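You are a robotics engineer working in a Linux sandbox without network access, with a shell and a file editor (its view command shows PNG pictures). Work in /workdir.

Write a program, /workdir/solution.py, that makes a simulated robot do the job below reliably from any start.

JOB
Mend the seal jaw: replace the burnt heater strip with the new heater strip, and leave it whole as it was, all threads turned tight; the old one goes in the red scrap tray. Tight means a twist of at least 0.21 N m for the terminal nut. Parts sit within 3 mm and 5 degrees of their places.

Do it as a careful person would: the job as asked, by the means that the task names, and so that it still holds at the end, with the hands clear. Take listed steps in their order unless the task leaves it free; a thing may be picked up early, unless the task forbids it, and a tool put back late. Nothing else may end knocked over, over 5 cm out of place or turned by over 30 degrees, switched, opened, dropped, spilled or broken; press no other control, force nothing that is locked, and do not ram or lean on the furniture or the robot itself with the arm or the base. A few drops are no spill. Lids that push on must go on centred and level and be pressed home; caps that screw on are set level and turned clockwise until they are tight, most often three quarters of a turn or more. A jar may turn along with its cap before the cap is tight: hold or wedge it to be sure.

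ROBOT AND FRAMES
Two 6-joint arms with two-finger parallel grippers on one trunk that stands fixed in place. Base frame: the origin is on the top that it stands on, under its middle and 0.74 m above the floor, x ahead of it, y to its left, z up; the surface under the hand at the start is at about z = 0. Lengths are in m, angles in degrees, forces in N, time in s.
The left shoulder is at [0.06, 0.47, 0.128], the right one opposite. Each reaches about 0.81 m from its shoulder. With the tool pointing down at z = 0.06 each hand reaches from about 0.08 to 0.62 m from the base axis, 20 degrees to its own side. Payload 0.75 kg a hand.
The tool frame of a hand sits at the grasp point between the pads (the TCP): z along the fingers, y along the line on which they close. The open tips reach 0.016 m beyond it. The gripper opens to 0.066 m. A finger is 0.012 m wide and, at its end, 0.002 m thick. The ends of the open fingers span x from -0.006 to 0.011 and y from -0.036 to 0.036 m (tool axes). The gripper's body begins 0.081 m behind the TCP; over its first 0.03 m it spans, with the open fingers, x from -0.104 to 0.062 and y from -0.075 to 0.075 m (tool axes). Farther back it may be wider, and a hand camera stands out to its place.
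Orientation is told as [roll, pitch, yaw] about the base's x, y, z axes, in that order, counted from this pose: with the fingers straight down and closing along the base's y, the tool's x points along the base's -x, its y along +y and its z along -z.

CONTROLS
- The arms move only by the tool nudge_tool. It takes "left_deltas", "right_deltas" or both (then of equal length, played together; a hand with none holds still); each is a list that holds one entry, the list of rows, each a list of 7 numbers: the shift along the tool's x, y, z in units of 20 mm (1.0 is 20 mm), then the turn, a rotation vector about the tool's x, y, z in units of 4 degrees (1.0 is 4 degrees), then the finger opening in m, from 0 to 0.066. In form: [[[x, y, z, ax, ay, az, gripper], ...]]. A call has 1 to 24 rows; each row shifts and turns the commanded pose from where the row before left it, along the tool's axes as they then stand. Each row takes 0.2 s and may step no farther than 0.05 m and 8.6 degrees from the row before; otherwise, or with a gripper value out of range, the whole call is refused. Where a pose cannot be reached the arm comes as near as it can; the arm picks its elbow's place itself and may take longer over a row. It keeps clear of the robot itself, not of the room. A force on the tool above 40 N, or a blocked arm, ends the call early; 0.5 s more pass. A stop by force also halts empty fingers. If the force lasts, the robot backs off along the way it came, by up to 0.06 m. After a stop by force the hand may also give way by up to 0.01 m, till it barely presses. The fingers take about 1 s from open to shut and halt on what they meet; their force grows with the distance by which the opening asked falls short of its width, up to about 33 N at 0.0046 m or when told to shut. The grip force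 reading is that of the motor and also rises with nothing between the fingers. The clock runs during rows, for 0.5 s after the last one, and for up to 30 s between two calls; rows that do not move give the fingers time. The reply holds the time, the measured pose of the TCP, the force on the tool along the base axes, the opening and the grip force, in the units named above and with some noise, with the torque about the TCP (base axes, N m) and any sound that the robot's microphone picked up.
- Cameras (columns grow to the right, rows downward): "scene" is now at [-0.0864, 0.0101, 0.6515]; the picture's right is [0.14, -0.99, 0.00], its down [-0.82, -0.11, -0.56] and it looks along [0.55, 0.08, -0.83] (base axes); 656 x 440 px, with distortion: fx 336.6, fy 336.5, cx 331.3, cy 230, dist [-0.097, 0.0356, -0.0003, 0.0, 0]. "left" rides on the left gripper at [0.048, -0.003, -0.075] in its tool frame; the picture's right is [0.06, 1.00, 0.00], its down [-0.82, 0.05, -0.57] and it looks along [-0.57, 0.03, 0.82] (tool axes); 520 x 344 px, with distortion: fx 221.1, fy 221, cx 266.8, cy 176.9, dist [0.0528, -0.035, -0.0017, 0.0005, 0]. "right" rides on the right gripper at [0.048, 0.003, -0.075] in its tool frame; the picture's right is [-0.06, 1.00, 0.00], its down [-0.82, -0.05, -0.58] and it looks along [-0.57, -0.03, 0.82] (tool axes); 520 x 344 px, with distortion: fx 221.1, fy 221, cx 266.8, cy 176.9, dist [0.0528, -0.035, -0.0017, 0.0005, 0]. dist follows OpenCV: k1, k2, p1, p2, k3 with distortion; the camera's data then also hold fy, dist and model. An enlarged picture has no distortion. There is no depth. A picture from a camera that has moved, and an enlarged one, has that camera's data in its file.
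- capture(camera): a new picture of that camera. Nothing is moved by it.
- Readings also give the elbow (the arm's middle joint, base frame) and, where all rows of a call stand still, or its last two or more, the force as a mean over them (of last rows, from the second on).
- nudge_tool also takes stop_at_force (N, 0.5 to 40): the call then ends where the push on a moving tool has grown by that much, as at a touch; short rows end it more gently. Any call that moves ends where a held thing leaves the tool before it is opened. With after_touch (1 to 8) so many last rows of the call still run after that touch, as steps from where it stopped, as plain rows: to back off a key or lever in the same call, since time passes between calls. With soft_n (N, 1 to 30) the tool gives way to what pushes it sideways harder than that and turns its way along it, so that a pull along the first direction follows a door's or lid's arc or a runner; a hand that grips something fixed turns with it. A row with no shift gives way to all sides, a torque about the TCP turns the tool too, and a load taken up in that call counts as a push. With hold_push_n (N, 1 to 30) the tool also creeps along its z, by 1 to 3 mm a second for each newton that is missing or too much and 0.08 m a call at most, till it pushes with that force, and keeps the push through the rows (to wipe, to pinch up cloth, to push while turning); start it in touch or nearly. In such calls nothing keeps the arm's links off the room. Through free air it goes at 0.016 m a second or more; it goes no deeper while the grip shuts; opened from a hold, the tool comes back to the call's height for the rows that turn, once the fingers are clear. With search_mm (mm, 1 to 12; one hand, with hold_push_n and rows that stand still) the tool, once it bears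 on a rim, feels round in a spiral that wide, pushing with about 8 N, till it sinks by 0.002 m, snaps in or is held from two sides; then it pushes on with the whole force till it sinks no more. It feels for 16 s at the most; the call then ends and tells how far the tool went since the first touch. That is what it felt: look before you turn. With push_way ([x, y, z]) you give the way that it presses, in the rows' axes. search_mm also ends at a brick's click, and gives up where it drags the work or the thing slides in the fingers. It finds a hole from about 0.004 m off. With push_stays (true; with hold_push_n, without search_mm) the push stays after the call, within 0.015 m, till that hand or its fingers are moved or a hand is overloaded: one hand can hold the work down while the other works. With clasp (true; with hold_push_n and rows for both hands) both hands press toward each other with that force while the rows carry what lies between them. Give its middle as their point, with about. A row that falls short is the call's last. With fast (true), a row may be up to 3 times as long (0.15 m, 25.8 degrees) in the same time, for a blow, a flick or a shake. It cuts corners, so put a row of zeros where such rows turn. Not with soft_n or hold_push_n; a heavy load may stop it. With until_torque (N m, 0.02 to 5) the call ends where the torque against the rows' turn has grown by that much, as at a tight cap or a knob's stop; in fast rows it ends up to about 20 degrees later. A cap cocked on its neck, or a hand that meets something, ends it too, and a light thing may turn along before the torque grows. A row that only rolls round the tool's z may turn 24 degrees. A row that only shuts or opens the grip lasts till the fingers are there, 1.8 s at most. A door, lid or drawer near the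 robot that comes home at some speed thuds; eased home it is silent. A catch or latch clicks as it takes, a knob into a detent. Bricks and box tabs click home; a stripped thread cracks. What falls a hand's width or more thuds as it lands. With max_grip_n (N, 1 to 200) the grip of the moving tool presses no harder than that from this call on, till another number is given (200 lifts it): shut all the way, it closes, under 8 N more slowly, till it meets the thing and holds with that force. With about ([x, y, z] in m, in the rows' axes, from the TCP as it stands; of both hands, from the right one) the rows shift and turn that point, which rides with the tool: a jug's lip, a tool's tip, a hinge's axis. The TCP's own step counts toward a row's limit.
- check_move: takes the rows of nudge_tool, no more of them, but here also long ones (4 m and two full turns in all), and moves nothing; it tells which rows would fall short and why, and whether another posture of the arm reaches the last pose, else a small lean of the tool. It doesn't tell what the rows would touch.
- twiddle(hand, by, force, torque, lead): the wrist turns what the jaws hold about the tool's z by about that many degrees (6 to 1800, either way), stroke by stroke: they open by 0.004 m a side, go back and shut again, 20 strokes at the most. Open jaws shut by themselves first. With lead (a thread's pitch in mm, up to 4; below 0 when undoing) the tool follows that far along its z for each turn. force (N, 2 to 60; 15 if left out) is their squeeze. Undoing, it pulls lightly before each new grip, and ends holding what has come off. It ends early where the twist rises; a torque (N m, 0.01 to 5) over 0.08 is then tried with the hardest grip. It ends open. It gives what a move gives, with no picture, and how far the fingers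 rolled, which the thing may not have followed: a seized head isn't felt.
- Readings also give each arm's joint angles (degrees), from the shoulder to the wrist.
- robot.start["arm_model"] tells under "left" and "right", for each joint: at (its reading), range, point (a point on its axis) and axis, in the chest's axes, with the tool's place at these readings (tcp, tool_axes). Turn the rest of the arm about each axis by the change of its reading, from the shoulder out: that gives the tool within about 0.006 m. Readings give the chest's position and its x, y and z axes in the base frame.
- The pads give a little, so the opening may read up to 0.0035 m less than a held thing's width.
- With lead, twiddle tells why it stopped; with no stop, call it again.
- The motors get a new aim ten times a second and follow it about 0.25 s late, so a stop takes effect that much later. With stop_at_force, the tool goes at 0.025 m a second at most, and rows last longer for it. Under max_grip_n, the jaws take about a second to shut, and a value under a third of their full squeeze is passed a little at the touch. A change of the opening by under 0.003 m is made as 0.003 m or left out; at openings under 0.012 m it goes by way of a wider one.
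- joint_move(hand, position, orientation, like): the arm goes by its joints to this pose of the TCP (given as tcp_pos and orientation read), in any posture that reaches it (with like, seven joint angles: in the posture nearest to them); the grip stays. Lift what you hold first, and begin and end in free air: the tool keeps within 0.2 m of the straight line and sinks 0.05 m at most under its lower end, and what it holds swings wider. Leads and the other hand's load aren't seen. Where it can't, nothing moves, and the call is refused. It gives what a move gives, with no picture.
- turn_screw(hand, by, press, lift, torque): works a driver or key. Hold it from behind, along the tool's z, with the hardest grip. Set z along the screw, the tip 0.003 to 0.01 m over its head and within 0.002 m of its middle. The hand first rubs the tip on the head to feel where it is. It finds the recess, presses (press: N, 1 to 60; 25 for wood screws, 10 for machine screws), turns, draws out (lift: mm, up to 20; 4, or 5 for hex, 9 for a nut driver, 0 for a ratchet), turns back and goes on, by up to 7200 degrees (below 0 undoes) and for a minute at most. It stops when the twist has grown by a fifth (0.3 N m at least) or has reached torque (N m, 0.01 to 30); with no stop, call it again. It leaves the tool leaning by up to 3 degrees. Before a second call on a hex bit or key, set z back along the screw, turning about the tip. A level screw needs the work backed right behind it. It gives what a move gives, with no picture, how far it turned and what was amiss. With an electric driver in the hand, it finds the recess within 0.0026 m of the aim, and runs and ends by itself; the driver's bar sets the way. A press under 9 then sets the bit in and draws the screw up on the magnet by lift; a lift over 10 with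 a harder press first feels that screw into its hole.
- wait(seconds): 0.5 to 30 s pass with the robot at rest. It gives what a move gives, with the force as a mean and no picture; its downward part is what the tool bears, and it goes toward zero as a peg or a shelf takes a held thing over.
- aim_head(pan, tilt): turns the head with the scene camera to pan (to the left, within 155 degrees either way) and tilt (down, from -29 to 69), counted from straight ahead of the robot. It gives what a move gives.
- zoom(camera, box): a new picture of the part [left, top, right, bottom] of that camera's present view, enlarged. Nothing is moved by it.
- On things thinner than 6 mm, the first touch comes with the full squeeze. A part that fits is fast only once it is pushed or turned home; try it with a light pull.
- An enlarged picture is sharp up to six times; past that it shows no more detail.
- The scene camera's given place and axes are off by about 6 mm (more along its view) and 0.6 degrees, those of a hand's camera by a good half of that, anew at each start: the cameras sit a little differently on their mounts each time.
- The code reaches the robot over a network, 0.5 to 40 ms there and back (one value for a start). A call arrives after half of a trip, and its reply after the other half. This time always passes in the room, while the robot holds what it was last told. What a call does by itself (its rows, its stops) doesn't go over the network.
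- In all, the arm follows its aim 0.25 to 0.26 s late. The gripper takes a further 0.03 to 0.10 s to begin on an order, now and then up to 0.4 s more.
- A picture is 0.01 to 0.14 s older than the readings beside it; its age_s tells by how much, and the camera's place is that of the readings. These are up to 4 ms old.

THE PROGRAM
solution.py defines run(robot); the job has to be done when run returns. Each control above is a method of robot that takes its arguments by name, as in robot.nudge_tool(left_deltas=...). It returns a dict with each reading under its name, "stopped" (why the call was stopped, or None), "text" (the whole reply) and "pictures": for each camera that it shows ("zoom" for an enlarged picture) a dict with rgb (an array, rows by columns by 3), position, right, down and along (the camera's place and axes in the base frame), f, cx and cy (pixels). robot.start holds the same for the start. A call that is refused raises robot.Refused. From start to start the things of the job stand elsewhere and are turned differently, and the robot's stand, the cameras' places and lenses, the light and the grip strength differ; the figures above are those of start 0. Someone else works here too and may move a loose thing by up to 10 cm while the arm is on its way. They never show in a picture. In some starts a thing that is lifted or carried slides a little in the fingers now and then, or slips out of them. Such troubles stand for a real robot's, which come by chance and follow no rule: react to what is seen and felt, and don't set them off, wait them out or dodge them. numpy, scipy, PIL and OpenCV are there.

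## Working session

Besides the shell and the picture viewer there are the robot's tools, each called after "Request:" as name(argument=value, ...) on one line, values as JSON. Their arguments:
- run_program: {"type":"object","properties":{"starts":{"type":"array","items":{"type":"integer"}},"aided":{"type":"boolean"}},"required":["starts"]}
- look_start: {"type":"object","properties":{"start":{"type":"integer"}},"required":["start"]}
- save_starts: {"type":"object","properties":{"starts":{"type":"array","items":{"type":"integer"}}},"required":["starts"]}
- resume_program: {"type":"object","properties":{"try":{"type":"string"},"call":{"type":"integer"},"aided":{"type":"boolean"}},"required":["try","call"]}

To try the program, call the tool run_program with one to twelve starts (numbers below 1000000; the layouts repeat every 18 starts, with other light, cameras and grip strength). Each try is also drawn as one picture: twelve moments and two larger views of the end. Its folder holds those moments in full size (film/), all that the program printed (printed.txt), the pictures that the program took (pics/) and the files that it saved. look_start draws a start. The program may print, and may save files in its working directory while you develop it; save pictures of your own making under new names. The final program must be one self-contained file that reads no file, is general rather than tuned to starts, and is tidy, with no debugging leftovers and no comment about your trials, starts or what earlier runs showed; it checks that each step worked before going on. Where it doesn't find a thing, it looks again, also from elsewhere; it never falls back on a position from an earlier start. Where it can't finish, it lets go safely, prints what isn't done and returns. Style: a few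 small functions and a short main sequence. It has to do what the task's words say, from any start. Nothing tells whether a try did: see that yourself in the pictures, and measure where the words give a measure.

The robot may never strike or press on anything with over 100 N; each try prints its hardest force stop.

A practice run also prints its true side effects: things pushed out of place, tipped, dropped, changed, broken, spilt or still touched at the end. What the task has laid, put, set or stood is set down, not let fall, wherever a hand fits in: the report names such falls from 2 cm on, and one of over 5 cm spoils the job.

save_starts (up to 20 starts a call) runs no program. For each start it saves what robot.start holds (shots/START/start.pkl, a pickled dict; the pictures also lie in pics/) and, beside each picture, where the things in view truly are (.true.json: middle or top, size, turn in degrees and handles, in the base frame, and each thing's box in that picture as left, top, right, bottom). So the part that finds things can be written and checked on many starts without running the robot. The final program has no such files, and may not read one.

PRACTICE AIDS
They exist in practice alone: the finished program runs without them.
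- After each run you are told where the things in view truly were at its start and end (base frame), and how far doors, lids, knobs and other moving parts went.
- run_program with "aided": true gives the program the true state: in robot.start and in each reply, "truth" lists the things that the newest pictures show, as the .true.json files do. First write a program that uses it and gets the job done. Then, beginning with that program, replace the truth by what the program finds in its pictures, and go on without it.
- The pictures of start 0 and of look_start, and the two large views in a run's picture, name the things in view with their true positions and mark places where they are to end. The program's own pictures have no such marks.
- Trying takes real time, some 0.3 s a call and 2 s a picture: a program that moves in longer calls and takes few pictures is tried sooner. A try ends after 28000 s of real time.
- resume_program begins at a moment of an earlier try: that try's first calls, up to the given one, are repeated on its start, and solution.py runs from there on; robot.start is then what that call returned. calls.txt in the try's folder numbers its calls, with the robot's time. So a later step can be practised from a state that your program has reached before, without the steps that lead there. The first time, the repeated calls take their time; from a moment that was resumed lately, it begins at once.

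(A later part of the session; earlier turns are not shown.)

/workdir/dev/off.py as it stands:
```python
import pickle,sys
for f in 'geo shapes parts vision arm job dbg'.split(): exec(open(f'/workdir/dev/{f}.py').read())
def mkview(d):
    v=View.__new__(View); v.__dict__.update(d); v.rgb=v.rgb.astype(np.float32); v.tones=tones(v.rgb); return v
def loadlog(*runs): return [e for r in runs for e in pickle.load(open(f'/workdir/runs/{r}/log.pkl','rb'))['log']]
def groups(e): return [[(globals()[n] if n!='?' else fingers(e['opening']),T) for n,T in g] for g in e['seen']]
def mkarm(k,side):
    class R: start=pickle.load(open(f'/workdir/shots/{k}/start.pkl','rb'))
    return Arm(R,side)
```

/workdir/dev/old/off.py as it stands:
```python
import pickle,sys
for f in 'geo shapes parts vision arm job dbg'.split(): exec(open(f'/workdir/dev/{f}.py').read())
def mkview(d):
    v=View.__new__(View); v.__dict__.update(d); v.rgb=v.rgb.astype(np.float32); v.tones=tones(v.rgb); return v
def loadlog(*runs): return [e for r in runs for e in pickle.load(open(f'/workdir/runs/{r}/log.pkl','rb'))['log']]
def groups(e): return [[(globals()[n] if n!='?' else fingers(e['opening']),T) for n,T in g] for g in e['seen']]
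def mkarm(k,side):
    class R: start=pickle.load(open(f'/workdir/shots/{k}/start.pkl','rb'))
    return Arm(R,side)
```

```bash
cd /workdir; sed -n 121,250p runs/025_start4/notes.txt | cut -c1-230
```

```text
== 231 t=368.3 scrap burnt strip [('new heater strip', [0.311, -0.311, 0.005], -165.0, 0), ('burnt heater strip', [0.355, 0.225, 0.009], -90.0, 0)]
fetch new strip right [ 0. -0. 90.]
  [236] t=376.3 STRIP share 1.00 x [ 0.53 -3.33  5.19 -0.   -0.6   0.15] sd [0.68 0.19 0.62 0.82 0.45 0.05]
  [240] t=378.1 STRIP share 1.00 x [ 0.13 -0.12  0.51 -0.53  0.15 -0.02] sd [0.69 0.19 0.43 0.81 0.36 0.05]
touch [ 0.53 -0.04  0.11  0.09 -0.21 -0.06]
shut new strip 13.299999999999999 [ 0.51  0.   16.11] [ 1.88 -1.43  0.19]
lift 0 [ 0.83 -0.18  0.35  0.09 -0.13 -0.06] 13.299999999999999
  [249] t=390.1 STRIP share 0.99 x [ 0.11 -0.64 -0.2  -0.86 -0.01 -0.19] sd [0.04 0.63 0.42 0.27 0.2  0.05]
  [249] t=390.1 STRIP share 0.99 x [ 0.1  -1.08 -0.05 -0.82 -0.01 -0.2 ] sd [0.04 0.81 0.47 0.31 0.2  0.05]
  [252] t=390.1 BASE share 0.98 x [ 0.25 -0.07  0.19  0.01 -0.03 -0.02] sd [0.22 0.79 0.33 0.27 0.33 0.13]
held [ 1.14 -0.11 16.31] [ 0.69  0.67 90.19]
above [ 0.54  0.17 -1.83 -0.04 -0.07  0.08]
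   feel [-0.79 -0.64 -4.39 -0.55  0.31 -0.09]
   feel [-0.48 -0.26 -0.   -0.34  0.04  0.06]
  [263] t=404.7 BASE+STRIP share 0.99 x [ 0.25  0.25 -0.07 -0.08  0.1   0.1 ] sd [0.04 0.43 0.27 0.17 0.1  0.04]
seated [ 0.  0.  0. -0. -0.  0.]
== 263 t=404.7 put_on new strip [('new heater strip', [0.25, -0.05, 0.041], -90.0, 0), ('burnt heater strip', [0.355, 0.225, 0.009], -90.0, 0)]
fetch cover right [ 0. -0. 90.]
  [267] t=410.2 COVER share 0.79 x [ 0.44  4.57 -5.74  0.81  1.6   0.13] sd [0.18 1.05 0.58 0.84 0.51 0.11]
  [271] t=412.2 COVER share 0.79 x [-0.53  2.3   2.89 -1.86  0.66 -0.4 ] sd [0.13 1.11 0.33 0.54 0.41 0.08]
shut cover 19.2 [ 0.33  0.   29.13] [ 0.5 -0.   0.2]
lift 0 [ 0.79 -0.16 -0.75 -0.15  0.24  0.15] 19.2
  [282] t=427.3 COVER share 0.76 x [ 0.54 -0.43 -0.77 -0.57  0.16 -0.03] sd [0.09 0.71 0.44 0.48 0.18 0.1 ]
  [282] t=427.3 COVER share 0.81 x [ 0.67 -1.05 -1.62  0.41  0.17  0.13] sd [0.08 0.98 0.35 0.51 0.18 0.08]
  [285] t=427.3 BASE+STRIP share 0.03 x [-0.7   0.06 -0.08 -0.02  0.06  0.03] sd [0.7  3.19 3.74 0.73 0.5  0.43]
held [ 1.38 -0.67 30.75] [-0.46 -0.19 89.87]
above [ 0.44 -0.53 -1.16 -0.14  0.12  0.03]
   feel [-0.08 -1.64 -3.22 -0.64  0.21  0.04]
   feel [ 0.61 -0.74  0.36 -0.33  0.12 -0.05]
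  [296] t=440.2 BASE+STRIP share 0.94 x [-0.11  0.26 -0.19 -0.06 -0.09 -0.03] sd [0.13 0.48 0.29 0.2  0.17 0.05]
  [296] t=440.2 COVER share 0.18 x [-1.68  1.02  0.14  0.01 -0.02 -0.81] sd [0.06 0.61 0.26 0.1  0.1  0.08]
TROUBLE 296 the cover is not seen on its seat
  [300] t=446.6 TRAY share 0.96 x [-5.85  1.92 -0.09  0.07  0.17  0.07] sd [0.24 0.18 0.28 0.23 0.26 0.17]
spot scrap tray (array([361.66, 224.72,  -0.  ]), np.float64(-0.5316789865116733))
  [301] t=446.6 BURNT share 0.57 x [-2.5  -2.26 -0.01  0.06  0.03 -0.33] sd [0.26 0.27 0.3  0.3  0.49 0.24]
spot burnt strip (array([360.26, 224.87,   4.  ]), np.float64(-0.4234578890960814))
  [302] t=446.6 COVER share 0.67 x [  1.12 -10.05  -0.03  -0.04  -0.1    1.66] sd [0.2  0.41 0.3  0.49 0.39 0.29]
spot cover (array([249.56, -50.65,  36.14]), np.float64(-1.1389244963697462))
  [303] t=446.6 FRAME share 0.99 x [-0.07  0.48 -0.11  0.23  0.38 -0.03] sd [0.22 0.26 0.29 0.42 0.35 0.3 ]
spot frame (array([350.59, -74.42,   0.  ]), np.float64(0.189586722069233))
  [304] t=446.6 BUSH share 1.00 x [-0.21  1.19 -0.02 -0.02 -0.03 -0.03] sd [0.21 0.18 0.3  0.48 0.49 2.41]
spot right bush (array([ 170.8 , -213.96,    0.  ]), np.float64(-3.117758159461484e-05))
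  [305] t=446.6 BUSH share 0.99 x [ 0.   -0.01 -0.01  0.05 -0.03 -0.07] sd [0.19 0.15 0.3  0.48 0.49 2.41]
spot left bush (array([170.13, 108.97,   0.  ]), np.float64(-0.0005273430129253759))
  [306] t=446.6 NUT share 0.96 x [-0.18  1.6  -0.01 -0.    0.02  0.07] sd [0.24 0.24 0.3  0.49 0.49 2.41]
spot right nut (array([ 210.38, -259.78,    0.  ]), np.float64(-0.0001887530641999866))
  [307] t=446.6 NUT share 0.97 x [ 0.82 -0.39 -0.01  0.01  0.05 -0.16] sd [0.23 0.18 0.3  0.49 0.49 2.35]
spot left nut (array([210.03, 154.61,   0.  ]), np.float64(-0.00015170028449438001))
fetch cover right [ 0. -0. 90.]
  [311] t=454.1 COVER share 0.90 x [ -0.36 -10.04   1.81  -0.06  -0.26   0.13] sd [0.16 0.63 0.76 0.79 0.43 0.1 ]
  [315] t=456.1 COVER share 0.91 x [-0.28 -0.66  3.31 -2.77  0.05 -0.41] sd [0.09 0.79 0.26 0.4  0.32 0.06]
shut cover 19.2 [ 0.17  0.   27.28] [-0.3  -0.4   0.11]
lift 0 [-0.72 -1.29  1.98  0.01  0.02  0.07] 19.2
  [322] t=462.6 COVER share 0.90 x [-0.02 -0.41  0.44 -2.75  0.04  0.03] sd [0.06 0.62 0.22 0.27 0.17 0.06]
  [322] t=462.6 COVER share 0.84 x [-0.04 -0.04  0.61 -3.09  0.03  0.01] sd [0.07 0.8  0.31 0.39 0.17 0.07]
  [325] t=462.6 BASE+STRIP share 0.00 x [0. 0. 0. 0. 0. 0.] sd [0.68 0.77 0.81 0.4  0.4  0.18]
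held [ 0.58  0.02 26.84] [ 2.12  2.19 89.95]
above [ 0.29  0.42 -0.43  0.24 -0.1   0.09]
   feel [-1.65 -3.58 -4.84 -0.87  0.37  0.23]
   feel [ 0.15 -0.39  0.01 -0.05 -0.11 -0.09]
  [334] t=472.5 BASE+STRIP share 0.99 x [-0.17  0.04  0.15 -0.06 -0.02 -0.03] sd [0.12 0.46 0.28 0.18 0.15 0.05]
  [334] t=472.5 COVER share 0.84 x [ 1.01  0.95  0.12  0.02 -0.01  0.03] sd [0.05 0.37 0.22 0.1  0.1  0.07]
seated [ 1.02  0.95  0.12  0.02 -0.01  0.03]
fetch cover right [ 0. -0. 90.]
  [338] t=475.3 BASE+STRIP+COVER share 0.90 x [ 0.02 -0.09 -0.11 -0.1   0.    0.01] sd [0.04 0.29 0.23 0.15 0.07 0.04]
  [342] t=477.7 BASE+STRIP+COVER share 0.95 x [ 0.21 -0.02  0.11  0.01 -0.01 -0.03] sd [0.03 0.33 0.19 0.13 0.08 0.04]
shut cover 19.2 [-0.54  0.   27.89] [-0.2  0.1  0.1]
lift 0 [-0.34 -1.05  2.27  0.11 -0.07 -0.02] 19.2
  [348] t=483.1 COVER share 0.86 x [-0.01 -0.62 -0.44  0.19  0.02 -0.13] sd [0.06 0.6  0.27 0.31 0.17 0.06]
  [348] t=483.1 COVER share 0.86 x [ 0.02 -1.11 -0.51  0.47  0.02 -0.09] sd [0.06 0.77 0.3  0.39 0.17 0.07]
  [352] t=485.3 COVER share 0.86 x [-0.04 -0.29  0.12  0.05  0.03 -0.04] sd [0.07 0.59 0.3  0.33 0.17 0.07]
  [352] t=485.3 COVER share 0.85 x [-0.05 -0.56  0.13  0.16  0.02 -0.06] sd [0.07 0.75 0.32 0.4  0.17 0.07]
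  [355] t=485.3 BASE+STRIP share 1.00 x [-0.26  0.04  0.06  0.02  0.12  0.01] sd [0.22 0.49 0.53 0.25 0.3  0.13]
held [ 0.36  0.06 28.2 ] [-0.23 -0.15 90.18]
above [ 0.8  -0.31 -0.   -0.24  0.02  0.08]
   feel [ 0.07 -0.93 -3.57 -0.44  0.12  0.1 ]
   feel [ 0.35 -0.03 -0.29 -0.13  0.13  0.01]
  [366] t=498.2 BASE+STRIP share 0.92 x [ 0.02  0.12 -0.03 -0.02 -0.   -0.02] sd [0.13 0.42 0.28 0.18 0.17 0.05]
  [366] t=498.2 COVER share 0.85 x [ 0.86  0.96  0.12  0.02 -0.01  0.21] sd [0.05 0.35 0.23 0.1  0.1  0.07]
seated [ 0.87  0.96  0.12  0.02 -0.01  0.21]
== 366 t=498.2 put_on cover [('seal cover', [0.251, -0.048, 0.047], -90.0, 0)]
fetch frame right [ 0. -0. 90.]
  [370] t=502.0 FRAME share 0.94 x [ 0.48  0.29  0.77 -0.22  0.02  0.08] sd [0.05 0.42 0.27 0.21 0.51 0.05]
  [374] t=504.2 FRAME share 0.93 x [ 0.   -0.03 -0.29 -0.24  0.01  0.04] sd [0.04 0.45 0.18 0.16 0.48 0.04]
shut frame 43.1 [ 0.5   0.   16.99] [ 0.   -0.6   0.01]
lift 0 [-0.32  0.46  1.29  0.23  0.05 -0.05] 43.1
  [382] t=513.8 FRAME share 0.86 x [ 0.02 -0.1   0.39 -0.01  0.02 -0.16] sd [0.03 0.44 0.15 0.13 0.19 0.05]
  [382] t=513.8 FRAME share 0.86 x [ 0.02 -0.15  0.41 -0.01  0.02 -0.17] sd [0.03 0.49 0.15 0.14 0.19 0.05]
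  [385] t=513.8 BASE+STRIP+COVER share 0.76 x [-0.19 -0.83  1.09 -0.2  -0.06 -0.03] sd [0.09 0.59 0.53 0.23 0.35 0.07]
held [ 0.6  -0.02 16.6 ] [-0.01  0.03 90.16]
above [0.37 0.1  0.54 0.19 0.02 0.01]
   feel [-0.37 -0.74 -3.32 -0.32  0.21  0.03]
   feel [-0.33  0.01  5.27  0.3  -0.27  0.05]
   search [-0.39 -0.8   4.9   1.5  -0.2   0.67]
TROUBLE 390 the frame does not go down on its seat
  [394] t=542.4 FRAME share 0.92 x [ 0.01  0.2   0.89  1.57  0.01 -0.3 ] sd [0.03 0.35 0.15 0.12 0.18 0.04]
  [394] t=542.4 FRAME share 0.92 x [ 0.01  0.16  0.89  1.59  0.01 -0.3 ] sd [0.03 0.38 0.15 0.12 0.18 0.04]
down frame [350. -80.   0.] -0.0 [ 0.4   1.17 -3.07 -0.29  0.17  0.04] 43.1
  [400] t=548.2 FRAME share 0.95 x [-0.18 -0.22 -0.54 -0.15 -0.02  0.02] sd [0.04 0.42 0.24 0.2  0.5  0.05]
  [404] t=554.6 TRAY share 0.95 x [-5.85  1.93 -0.09  0.05  0.19  0.05] sd [0.24 0.18 0.28 0.23 0.26 0.17]
spot scrap tray (array([361.66, 224.72,  -0.  ]), np.float64(-0.5316789865116733))
  [405] t=554.6 BURNT share 0.57 x [-2.51 -2.28 -0.01  0.07  0.03 -0.32] sd [0.26 0.27 0.3  0.3  0.49 0.24]
spot burnt strip (array([360.26, 224.87,   4.  ]), np.float64(-0.4234578890960814))
  [406] t=554.6 FRAME share 1.00 x [-0.75 -0.74 -0.11  0.31  0.22  0.01] sd [0.22 0.25 0.29 0.41 0.36 0.29]
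spot frame (array([349.99, -80.  ,   0.  ]), np.float64(0.011558233959307164))
  [407] t=554.6 BUSH share 0.99 x [-0.22  1.2  -0.02 -0.03 -0.03 -0.03] sd [0.21 0.18 0.3  0.48 0.49 2.41]
spot right bush (array([ 170.8 , -213.96,    0.  ]), np.float64(-3.117758159461484e-05))
  [408] t=554.6 BUSH share 0.99 x [ 0.01 -0.   -0.01  0.05 -0.03 -0.08] sd [0.19 0.15 0.3  0.48 0.49 2.41]
spot left bush (array([170.13, 108.97,   0.  ]), np.float64(-0.0005273430129253759))
  [409] t=554.6 NUT share 0.97 x [-0.18  1.61 -0.01  0.    0.03  0.1 ] sd [0.23 0.24 0.3  0.49 0.49 2.39]
spot right nut (array([ 210.38, -259.78,    0.  ]), np.float64(-0.0001887530641999866))
  [410] t=554.6 NUT share 1.00 x [ 0.83 -0.38 -0.01  0.01  0.05 -0.16] sd [0.22 0.18 0.3  0.49 0.49 2.34]
spot left nut (array([210.03, 154.61,   0.  ]), np.float64(-0.00015170028449438001))
fetch frame right [ 0. -0. 90.]
  [414] t=562.1 FRAME share 0.96 x [ 0.2   0.    0.09 -0.06 -0.07  0.05] sd [0.04 0.43 0.26 0.21 0.51 0.05]
  [418] t=564.0 FRAME share 0.92 x [ 0.09 -0.06  0.06 -0.01 -0.1  -0.02] sd [0.04 0.45 0.18 0.16 0.48 0.04]
shut frame 43.1 [ 0.19  0.   16.49] [-1.39  0.81 -0.3 ]
lift 0 [ 1.09  1.24  3.07  0.34 -0.25  0.02] 43.1
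  [425] t=572.1 FRAME share 0.86 x [ 0.04 -1.05  0.41 -0.13 -0.01 -0.49] sd [0.04 0.43 0.15 0.13 0.19 0.05]
  [425] t=572.1 FRAME share 0.86 x [ 0.05 -1.51  0.44 -0.03 -0.01 -0.51] sd [0.04 0.5  0.15 0.14 0.19 0.05]
  [428] t=572.1 BASE+STRIP+COVER share 0.73 x [-0.38 -0.64  1.02 -0.22 -0.02 -0.25] sd [0.09 0.63 0.57 0.23 0.35 0.07]
held [ 1.24 -0.04 16.08] [ 0.11  0.09 90.49]
above [-0.29 -0.17  0.21  0.15  0.03 -0.02]
   feel [-0.33 -0.31 -3.85 -0.25  0.23 -0.  ]
   feel [-0.4   0.54  5.74  0.36 -0.04  0.13]
   search [-0.36 -0.67  5.06  1.78 -0.48  0.33]
TROUBLE 433 the frame does not go down on its seat
  [437] t=600.0 FRAME share 0.92 x [-0.02 -0.17  0.74  1.22  0.01  0.1 ] sd [0.03 0.35 0.14 0.12 0.18 0.04]
  [437] t=600.0 FRAME share 0.92 x [-0.02 -0.27  0.74  1.25  0.01  0.1 ] sd [0.03 0.38 0.15 0.12 0.18 0.04]
down frame [350. -80.   0.] -0.0 [-0.47  0.51 -3.51 -0.29  0.24 -0.04] 43.1
```

```bash
cd /workdir; ls runs/025_start4/fit02[0-9]* runs/025_start4/fit019*; sed -n 95,108p runs/025_start4/notes.txt | cut -c1-200; sed -n 95,108p runs/025_start12/notes.txt | cut -c1-200;  sed -n 139,165p runs/025_start12/notes.txt | cut -c1-200; ls runs/025_start12/fit02[6-9]*
```

```text
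runs/025_start4/fit0191_3.jpg
runs/025_start4/fit0191_4.jpg
runs/025_start4/fit0195_5.jpg
runs/025_start4/fit0195_6.jpg
runs/025_start4/fit0201_7.jpg
runs/025_start4/fit0206_8.jpg
runs/025_start4/fit0210_9.jpg
runs/025_start4/fit0217_0.jpg
runs/025_start4/fit0217_1.jpg
runs/025_start4/fit0221_2.jpg
runs/025_start4/fit0225_3.jpg
runs/025_start4/fit0225_4.jpg
runs/025_start4/fit0231_5.jpg
runs/025_start4/fit0236_6.jpg
runs/025_start4/fit0240_7.jpg
runs/025_start4/fit0249_8.jpg
runs/025_start4/fit0249_9.jpg
runs/025_start4/fit0252_0.jpg
runs/025_start4/fit0263_1.jpg
runs/025_start4/fit0267_2.jpg
runs/025_start4/fit0271_3.jpg
runs/025_start4/fit0282_4.jpg
runs/025_start4/fit0282_5.jpg
runs/025_start4/fit0285_6.jpg
runs/025_start4/fit0296_7.jpg
runs/025_start4/fit0296_8.jpg
== 177 t=313.0 take_off frame [('clamp frame', [0.35, -0.072, 0.004], -89.0, 0)]
fetch cover right [ 0. -0. 90.]
  [181] t=316.5 BASE+BURNT+COVER share 0.93 x [-0.23 -1.13 -0.63 -0.07  0.21 -0.06] sd [0.04 0.28 0.25 0.14 0.08 0.04]
  [185] t=319.0 BASE+BURNT+COVER share 0.97 x [-0.44  0.13  0.09  0.04  0.06 -0.02] sd [0.03 0.32 0.19 0.13 0.08 0.04]
shut cover 19.2 [-0.22  0.   28.25] [-0.1  0.2  0.1]
lift 0 [-0.33 -0.02  1.86  0.22 -0.07 -0.  ] 19.2
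  [191] t=324.6 COVER share 0.92 x [-0.04 -0.77 -0.15  0.19  0.02  0.16] sd [0.06 0.59 0.28 0.32 0.17 0.06]
  [191] t=324.6 COVER share 0.93 x [-0.05 -1.35 -0.33  0.6   0.04  0.15] sd [0.06 0.74 0.29 0.38 0.17 0.06]
  [195] t=330.3 COVER share 0.86 x [-0.02 -0.26  0.    0.07  0.12 -0.03] sd [0.06 0.62 0.25 0.3  0.17 0.06]
  [195] t=330.3 COVER share 0.86 x [-0.02 -0.46  0.01  0.16  0.12 -0.02] sd [0.06 0.81 0.26 0.36 0.17 0.07]
down cover [ 350. -440.    0.] -0.0 [-1.12  0.47 -3.29 -0.29  0.41 -0.1 ] 19.2
  [201] t=336.6 COVER share 0.80 x [ 2.19  5.73 -4.93  0.66  1.28  0.15] sd [0.17 1.01 0.52 0.7  0.48 0.09]
== 201 t=336.6 take_off cover [('seal cover', [0.355, -0.438, 0.011], -89.0, 0)]
fetch burnt strip left [ -0.  -0. -90.]
== 175 t=316.5 take_off frame [('clamp frame', [0.304, 0.025, 0.004], -90.0, 0)]
fetch cover left [ -0.  -0. -90.]
  [179] t=319.9 BASE+BURNT+COVER share 0.89 x [-0.85 -0.79 -0.52 -0.1   0.   -0.07] sd [0.03 0.29 0.24 0.15 0.08 0.03]
  [183] t=322.1 BASE+BURNT+COVER share 0.88 x [-0.03  0.19  0.53  0.08 -0.05  0.  ] sd [0.03 0.34 0.18 0.14 0.08 0.04]
shut cover 19.0 [-0.59  0.   28.66] [ 0.08 -0.5  -0.  ]
lift 0 [ 0.57 -0.8   1.73 -0.24 -0.06 -0.33] 19.0
  [189] t=327.7 COVER share 0.71 x [-0.08  0.48  0.05  0.55 -0.08 -0.03] sd [0.07 0.77 0.24 0.31 0.17 0.08]
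  [189] t=327.7 COVER share 0.69 x [-0.09  1.17  0.17  0.33 -0.06 -0.05] sd [0.07 1.26 0.3  0.46 0.17 0.08]
  [193] t=331.9 COVER share 0.78 x [ 0.06  0.05 -0.06 -0.1   0.04  0.01] sd [0.06 0.71 0.23 0.29 0.17 0.08]
  [193] t=331.9 COVER share 0.78 x [ 0.05  0.22 -0.03 -0.16  0.04 -0.  ] sd [0.07 1.03 0.27 0.39 0.17 0.08]
down cover [380.  50.   0.] -0.0 [-0.25 -0.23 -2.54  0.   -0.07 -0.14] 19.0
  [199] t=337.4 COVER share 0.83 x [1.01 0.5  0.05 0.49 0.8  0.23] sd [0.12 0.81 0.43 0.55 0.4  0.07]
== 199 t=337.4 take_off cover [('seal cover', [0.384, 0.049, 0.011], -90.0, 0)]
fetch burnt strip left [ -0.  -0. -90.]
== 262 t=402.3 put_on new strip [('new heater strip', [0.199, 0.05, 0.041], -90.0, 0), ('burnt heater strip', [0.312, 0.335, 0.009], -90.0, 0)]
fetch cover left [ -0.  -0. -90.]
  [267] t=412.0 COVER share 0.05 x [-1.67  5.94 -3.83  0.96  1.08  0.32] sd [0.14 3.26 0.53 0.71 0.45 0.08]
TROUBLE 267 the cover is not where it was
  [271] t=418.0 TRAY share 0.96 x [ 7.41 -7.22  0.1   0.33 -0.45  0.05] sd [0.26 0.22 0.29 0.18 0.37 0.13]
spot scrap tray (array([302.54, 335.88,  -0.  ]), np.float64(-0.2362720685119051))
  [272] t=418.0 BURNT share 0.70 x [ 7.83 -1.2   0.05  0.5   0.    0.18] sd [0.23 0.3  0.3  0.25 0.49 0.18]
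spot burnt strip (array([303.21, 336.03,   4.  ]), np.float64(-0.33087650569313687))
  [273] t=418.0 COVER share 0.98 x [ 1.94 -4.2  -0.05  0.04 -0.03  0.17] sd [0.27 0.33 0.3  0.49 0.5  0.38]
spot cover (array([380.28,  49.94,   0.  ]), np.float64(0.09461366371483848))
  [274] t=418.0 FRAME share 0.66 x [ 1.19 -1.47  0.01 -0.02 -0.16  0.07] sd [0.2  0.31 0.3  0.48 0.35 0.3 ]
spot frame (array([300.48,  24.58,   0.  ]), np.float64(0.0840828812118442))
  [275] t=418.0 BUSH share 0.99 x [-0.73 -3.98 -0.   -0.03  0.04 -0.06] sd [0.2  0.16 0.3  0.48 0.48 2.43]
spot right bush (array([ 214.61, -164.76,    0.  ]), np.float64(-3.274212367114903e-05))
  [276] t=418.0 BUSH share 0.99 x [ 2.55  0.78 -0.01  0.02  0.04 -0.14] sd [0.19 0.21 0.3  0.48 0.48 2.4 ]
spot left bush (array([170.48, 309.38,   0.  ]), np.float64(-0.0009650659478878883))
  [277] t=418.0 NUT share 0.00 x [ 1.07  1.62 -0.   -0.    0.    0.  ] sd [1.72 1.29 0.3  0.5  0.5  2.5 ]
  [278] t=418.0 NUT share 0.97 x [-1.26  0.51  0.01 -0.01 -0.03 -0.12] sd [0.22 0.19 0.3  0.49 0.49 2.29]
spot right nut (array([ 216.74, -225.49,   -0.  ]), np.float64(-0.11598339890411546))
  [279] t=418.0 NUT share 1.00 x [ 1.59  0.73  0.01 -0.02  0.02  0.11] sd [0.2  0.2  0.3  0.49 0.49 2.31]
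spot left nut (array([155.49, 254.32,   0.  ]), np.float64(-0.0005898543544662513))
fetch cover left [ -0.  -0. -90.]
  [283] t=425.8 COVER share 0.05 x [-1.89  9.6  -3.86  1.04  1.03  0.32] sd [0.14 4.94 0.55 0.78 0.46 0.08]
TROUBLE 283 the cover is not where it was
  [287] t=431.9 TRAY share 0.94 x [ 7.26 -7.21  0.07  0.35 -0.31 -0.01] sd [0.25 0.21 0.29 0.18 0.37 0.13]
spot scrap tray (array([302.54, 335.88,  -0.  ]), np.float64(-0.2362720685119051))
  [288] t=431.9 BURNT share 0.70 x [ 7.82 -1.2   0.05  0.5  -0.    0.18] sd [0.23 0.31 0.3  0.25 0.49 0.19]
runs/025_start12/fit0262_1.jpg
runs/025_start12/fit0267_2.jpg
runs/025_start12/fit0271_3.jpg
runs/025_start12/fit0272_4.jpg
runs/025_start12/fit0273_5.jpg
runs/025_start12/fit0274_6.jpg
runs/025_start12/fit0275_7.jpg
runs/025_start12/fit0276_8.jpg
runs/025_start12/fit0277_9.jpg
runs/025_start12/fit0278_0.jpg
runs/025_start12/fit0279_1.jpg
runs/025_start12/fit0283_2.jpg
runs/025_start12/fit0287_3.jpg
runs/025_start12/fit0288_4.jpg
runs/025_start12/fit0289_5.jpg
runs/025_start12/fit0290_6.jpg
runs/025_start12/fit0291_7.jpg
runs/025_start12/fit0292_8.jpg
runs/025_start12/fit0293_9.jpg
runs/025_start12/fit0294_0.jpg
runs/025_start12/fit0298_1.jpg
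```

```bash
cd /workdir; python3 -c "
import cv2,numpy as np
fs=['runs/025_start4/fit0201_7.jpg','runs/025_start4/fit0267_2.jpg','runs/025_start4/fit0282_5.jpg','runs/025_start12/fit0267_2.jpg']
ims=[cv2.imread(f) for f in fs]; print([i.shape for i in ims])
w=max(i.shape[1] for i in ims)
W=np.vstack([np.pad(i,((0,0),(0,w-i.shape[1]),(0,0))) for i in ims]); cv2.imwrite('pics/m.png',W)"
```

```text
[(347, 1560, 3), (347, 1560, 3), (347, 1560, 3), (347, 1560, 3)]
```

View /workdir/pics/m.png

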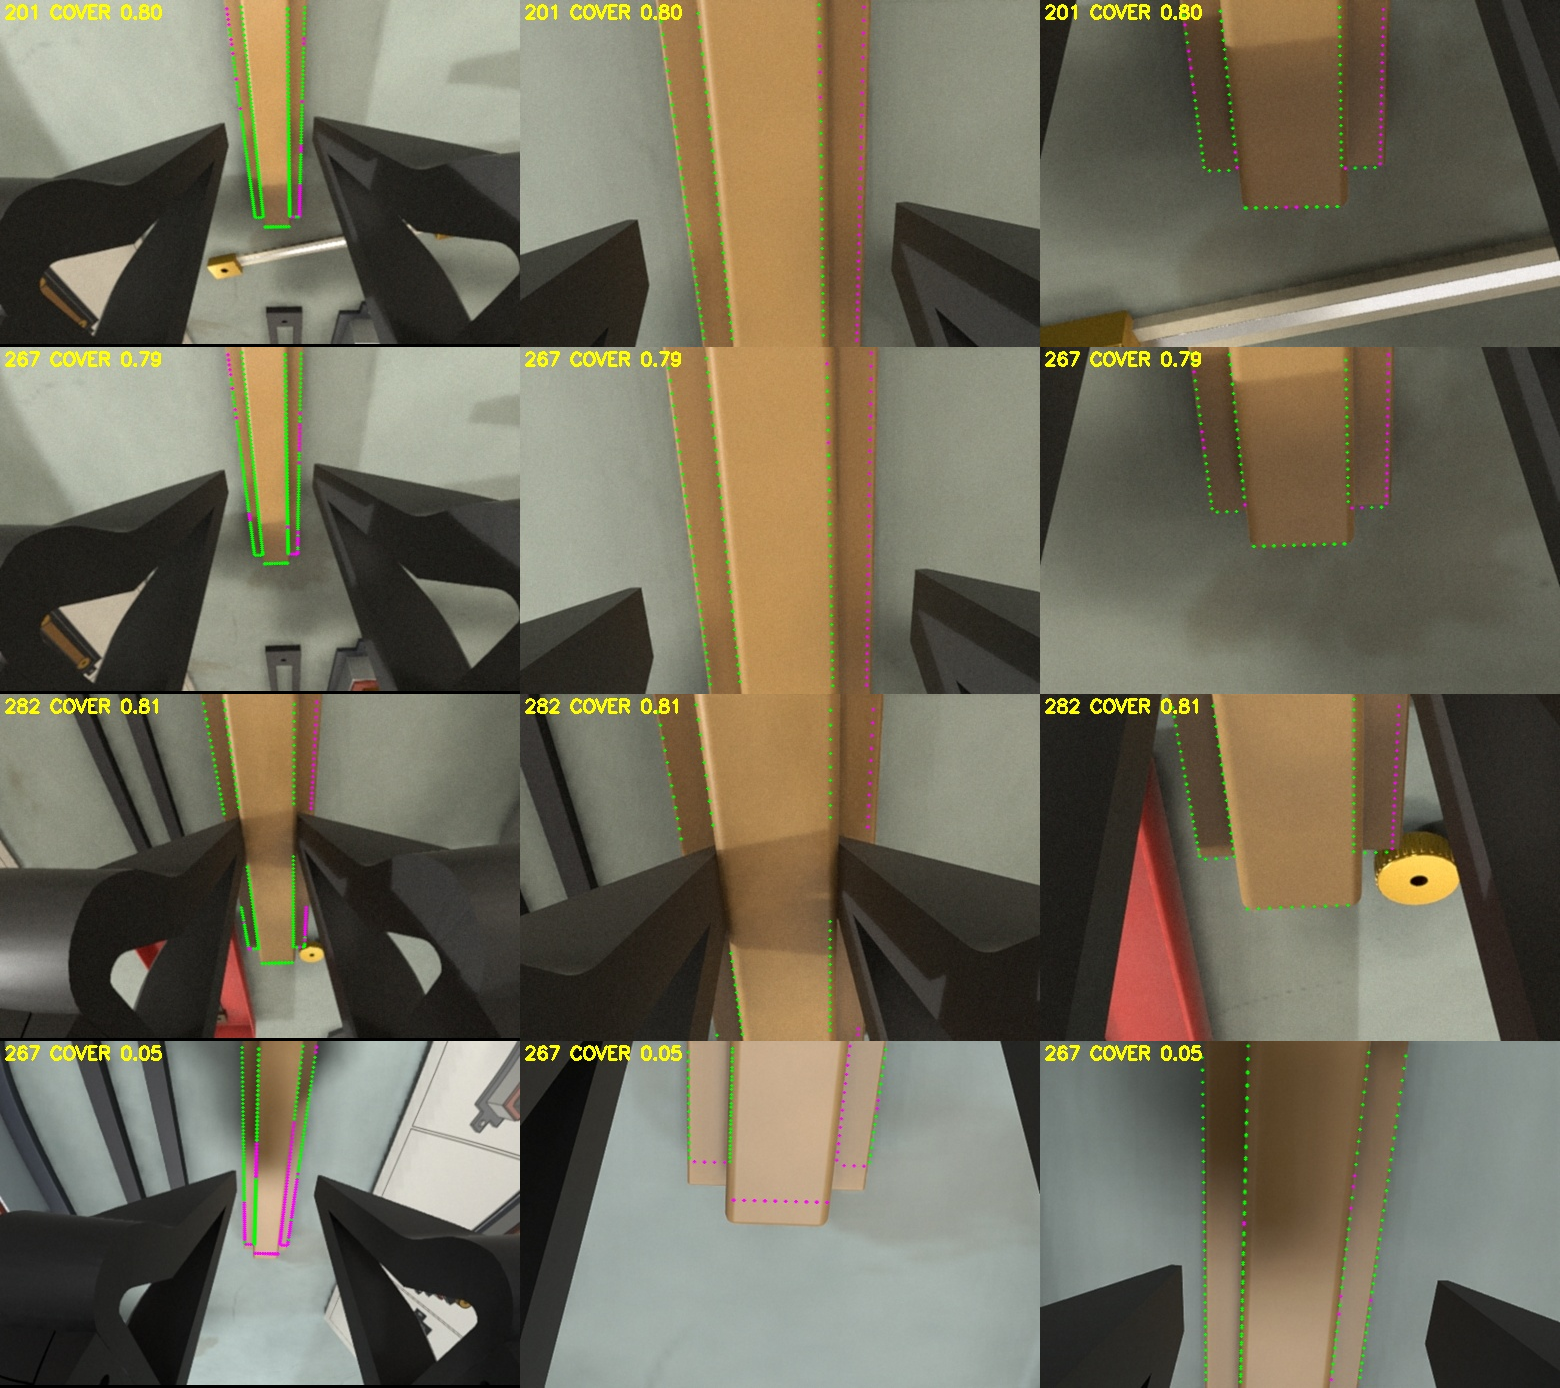

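```bash
cd /workdir; cat dev/t20.py; ls runs/025_start16/fit02[1-4]* runs/025_start3/fit0[23][09]*; ls runs/025_start16/pics | sed -n '95,125p'
```

```text
import sys,pickle
exec(open('off.py').read())
for run in sys.argv[1:]:
    L=pickle.load(open(f'../runs/{run}/log.pkl','rb'))['log']
    done=set()
    for e in L:
        if e['tag']!='fit': continue
        views=[]
        for d in e['views']:
            v=View.__new__(View); v.__dict__.update(d); v.rgb=v.rgb.astype(np.float32); v.tones=tones(v.rgb); views.append(v)
        seen=[[(globals()[n] if n!='?' else None,T) for n,T in g] for g in e['seen']]
        seen[1]=[(s if s is not None else fingers(e['opening']),T) for s,T in seen[1]]
        sought=[(s,e['M']@T) for s,T in seen[0]]; piv=e['M']@e['pivot']
        out=[]
        for P in (0,0.25,0.35,0.5):
            PLAY=P
            x,sh,left=fit(views,sought,seen[1],piv,spread(1.5,1.5,1.5,1,1,1),False)
            out.append(f'{sh:.2f} {x[:3].round(1)}')
        print(e['call'],'+'.join(n for n,T in e['seen'][0])[:22].ljust(22),f"{e['share']:.2f} |",' | '.join(out))
runs/025_start16/fit0221_0.jpg
runs/025_start16/fit0222_1.jpg
runs/025_start16/fit0223_2.jpg
runs/025_start16/fit0224_3.jpg
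runs/025_start16/fit0225_4.jpg
runs/025_start16/fit0226_5.jpg
runs/025_start16/fit0227_6.jpg
runs/025_start16/fit0228_7.jpg
runs/025_start16/fit0229_8.jpg
runs/025_start16/fit0233_9.jpg
runs/025_start16/fit0237_0.jpg
runs/025_start16/fit0238_1.jpg
runs/025_start16/fit0239_2.jpg
runs/025_start16/fit0240_3.jpg
runs/025_start16/fit0241_4.jpg
runs/025_start16/fit0242_5.jpg
runs/025_start16/fit0243_6.jpg
runs/025_start16/fit0244_7.jpg
runs/025_start16/fit0248_8.jpg
runs/025_start3/fit0201_7.jpg
runs/025_start3/fit0206_8.jpg
runs/025_start3/fit0293_0.jpg
runs/025_start3/fit0294_1.jpg
runs/025_start3/fit0295_2.jpg
runs/025_start3/fit0296_3.jpg
runs/025_start3/fit0297_4.jpg
runs/025_start3/fit0298_5.jpg
runs/025_start3/fit0299_6.jpg
runs/025_start3/fit0300_7.jpg
runs/025_start3/fit0301_8.jpg
runs/025_start3/fit0305_9.jpg
runs/025_start3/fit0309_0.jpg
187_zoom.json
187_zoom.png
188_zoom.json
188_zoom.png
193_right.json
193_right.png
194_zoom.json
194_zoom.png
195_zoom.json
195_zoom.png
197_right.json
197_right.png
198_zoom.json
198_zoom.png
199_zoom.json
199_zoom.png
203_right.json
203_right.png
204_zoom.json
204_zoom.png
205_zoom.json
205_zoom.png
207_right.json
207_right.png
208_zoom.json
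208_zoom.png
209_zoom.json
209_zoom.png
211_right.json
211_right.png
212_zoom.json
```

```bash
cd /workdir; python3 -c "
import cv2,numpy as np
fs=['runs/025_start16/fit0233_9.jpg','runs/025_start3/fit0305_9.jpg']
ims=[cv2.imread(f) for f in fs]+[np.hstack([cv2.imread(f) for f in ['runs/025_start16/fit0223_2.jpg','runs/025_start3/fit0295_2.jpg']])]; print([i.shape for i in ims])
w=max(i.shape[1] for i in ims)
W=np.vstack([np.pad(i,((0,0),(0,w-i.shape[1]),(0,0))) for i in ims]); cv2.imwrite('pics/m.png',W)"; sed -n 107,137p runs/025_start16/notes.txt | cut -c1-200
```

```text
[(347, 1560, 3), (347, 1560, 3), (444, 1312, 3)]
== 195 t=334.9 take_off cover [('seal cover', [0.322, -0.444, 0.011], -90.0, 0)]
fetch burnt strip left [ -9.42  -9.42 -89.64]
  [200] t=344.5 BASE+BURNT share 0.99 x [-1.86 -0.9   0.64 -0.12  0.23 -0.04] sd [0.04 0.47 0.25 0.18 0.1  0.04]
  [204] t=346.8 BASE+BURNT share 1.00 x [0.18 0.09 0.47 0.03 0.06 0.06] sd [0.04 0.48 0.17 0.13 0.09 0.04]
touch [-0.16 -0.27  0.92 -0.47 -0.04  0.09]
shut burnt strip 13.2 [ 0.67  0.   17.82] [ 1.09  0.61 -0.15]
lift 0 [ 8.08  2.91 13.81 -0.53 -0.57 -0.22] 13.299999999999999
!! 211 ['time: 357.9', "left joints allow a turn about the tool's z of: [150.0, -190.0]", 'stopped in row 5 (left hand): the held thing left the tool; the commanded pose is now the measured one']
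SLIP burnt strip from [ 250.09 -100.73   36.  ] at [ 249.99 -101.78   96.5 ] now [('new heater strip', [0.301, -0.313, 0.005], -173.0, 0), ('burnt heater strip', [0.244, -0.101, 0.062], -86.0, 13)]
TROUBLE 216 the burnt strip is not in the fingers
  [221] t=366.7 TRAY share 0.87 x [-0.06  0.1  -0.01  0.16  0.03 -0.08] sd [0.26 0.39 0.3  0.38 0.26 0.27]
spot scrap tray (array([358.06, 181.02,   0.  ]), np.float64(0.6147793370899655))
  [222] t=366.7 BURNT share 0.78 x [ 6.1  -2.    0.03  0.01 -0.04 -1.42] sd [0.24 0.32 0.3  0.44 0.5  0.3 ]
spot burnt strip (array([ 250.09, -100.73,   36.  ]), np.float64(0.4612143709442135))
  [223] t=366.7 STRIP share 0.99 x [-0.06  0.09 -0.01  0.05  0.09  0.02] sd [0.23 0.36 0.3  0.29 0.49 0.2 ]
spot new strip (array([ 301.84, -313.81,   -0.  ]), np.float64(-82.46910615997642))
  [224] t=366.7 COVER share 0.68 x [-1.2  -2.12 -0.01  0.14 -0.    0.5 ] sd [0.27 0.34 0.3  0.28 0.48 0.22]
spot cover (array([ 326.06, -442.99,    0.  ]), np.float64(-0.24062657642921936))
  [225] t=366.7 FRAME share 0.99 x [-0.83  0.22 -0.03 -0.02  0.21 -0.03] sd [0.25 0.25 0.29 0.36 0.32 0.29]
spot frame (array([ 414.86, -120.05,    0.  ]), np.float64(-0.03214757847615943))
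  [226] t=366.7 BUSH share 0.90 x [-1.19 -0.59 -0.01  0.03  0.02  0.01] sd [0.24 0.25 0.3  0.49 0.49 2.46]
spot right bush (array([ 235.18, -379.65,    0.  ]), np.float64(6.404903509919357e-06))
  [227] t=366.7 BUSH share 1.00 x [-2.81 -1.59 -0.02  0.02 -0.03 -0.07] sd [0.21 0.15 0.3  0.48 0.49 2.43]
spot left bush (array([210.09,  99.53,   0.  ]), np.float64(-0.00030119044788878314))
  [228] t=366.7 NUT share 0.99 x [-0.52 -0.38 -0.02  0.01  0.03  0.04] sd [0.23 0.24 0.3  0.49 0.49 2.42]
spot right nut (array([ 164.78, -270.26,    0.  ]), np.float64(-0.00014110031179420676))
  [229] t=366.7 NUT share 1.00 x [-0.49  0.86 -0.01 -0.01  0.07  0.09] sd [0.28 0.17 0.3  0.49 0.49 2.37]
spot left nut (array([345.29, -19.81,   0.  ]), np.float64(6.402396613426254e-05))
fetch burnt strip left [ -9.42  -9.42 -89.64]
  [233] t=374.6 BASE+BURNT share 0.54 x [-0.1  -0.27 -0.64 -0.04 -0.1  -0.01] sd [0.06 0.6  0.27 0.19 0.12 0.05]
TROUBLE 233 the burnt strip is not where it was
```

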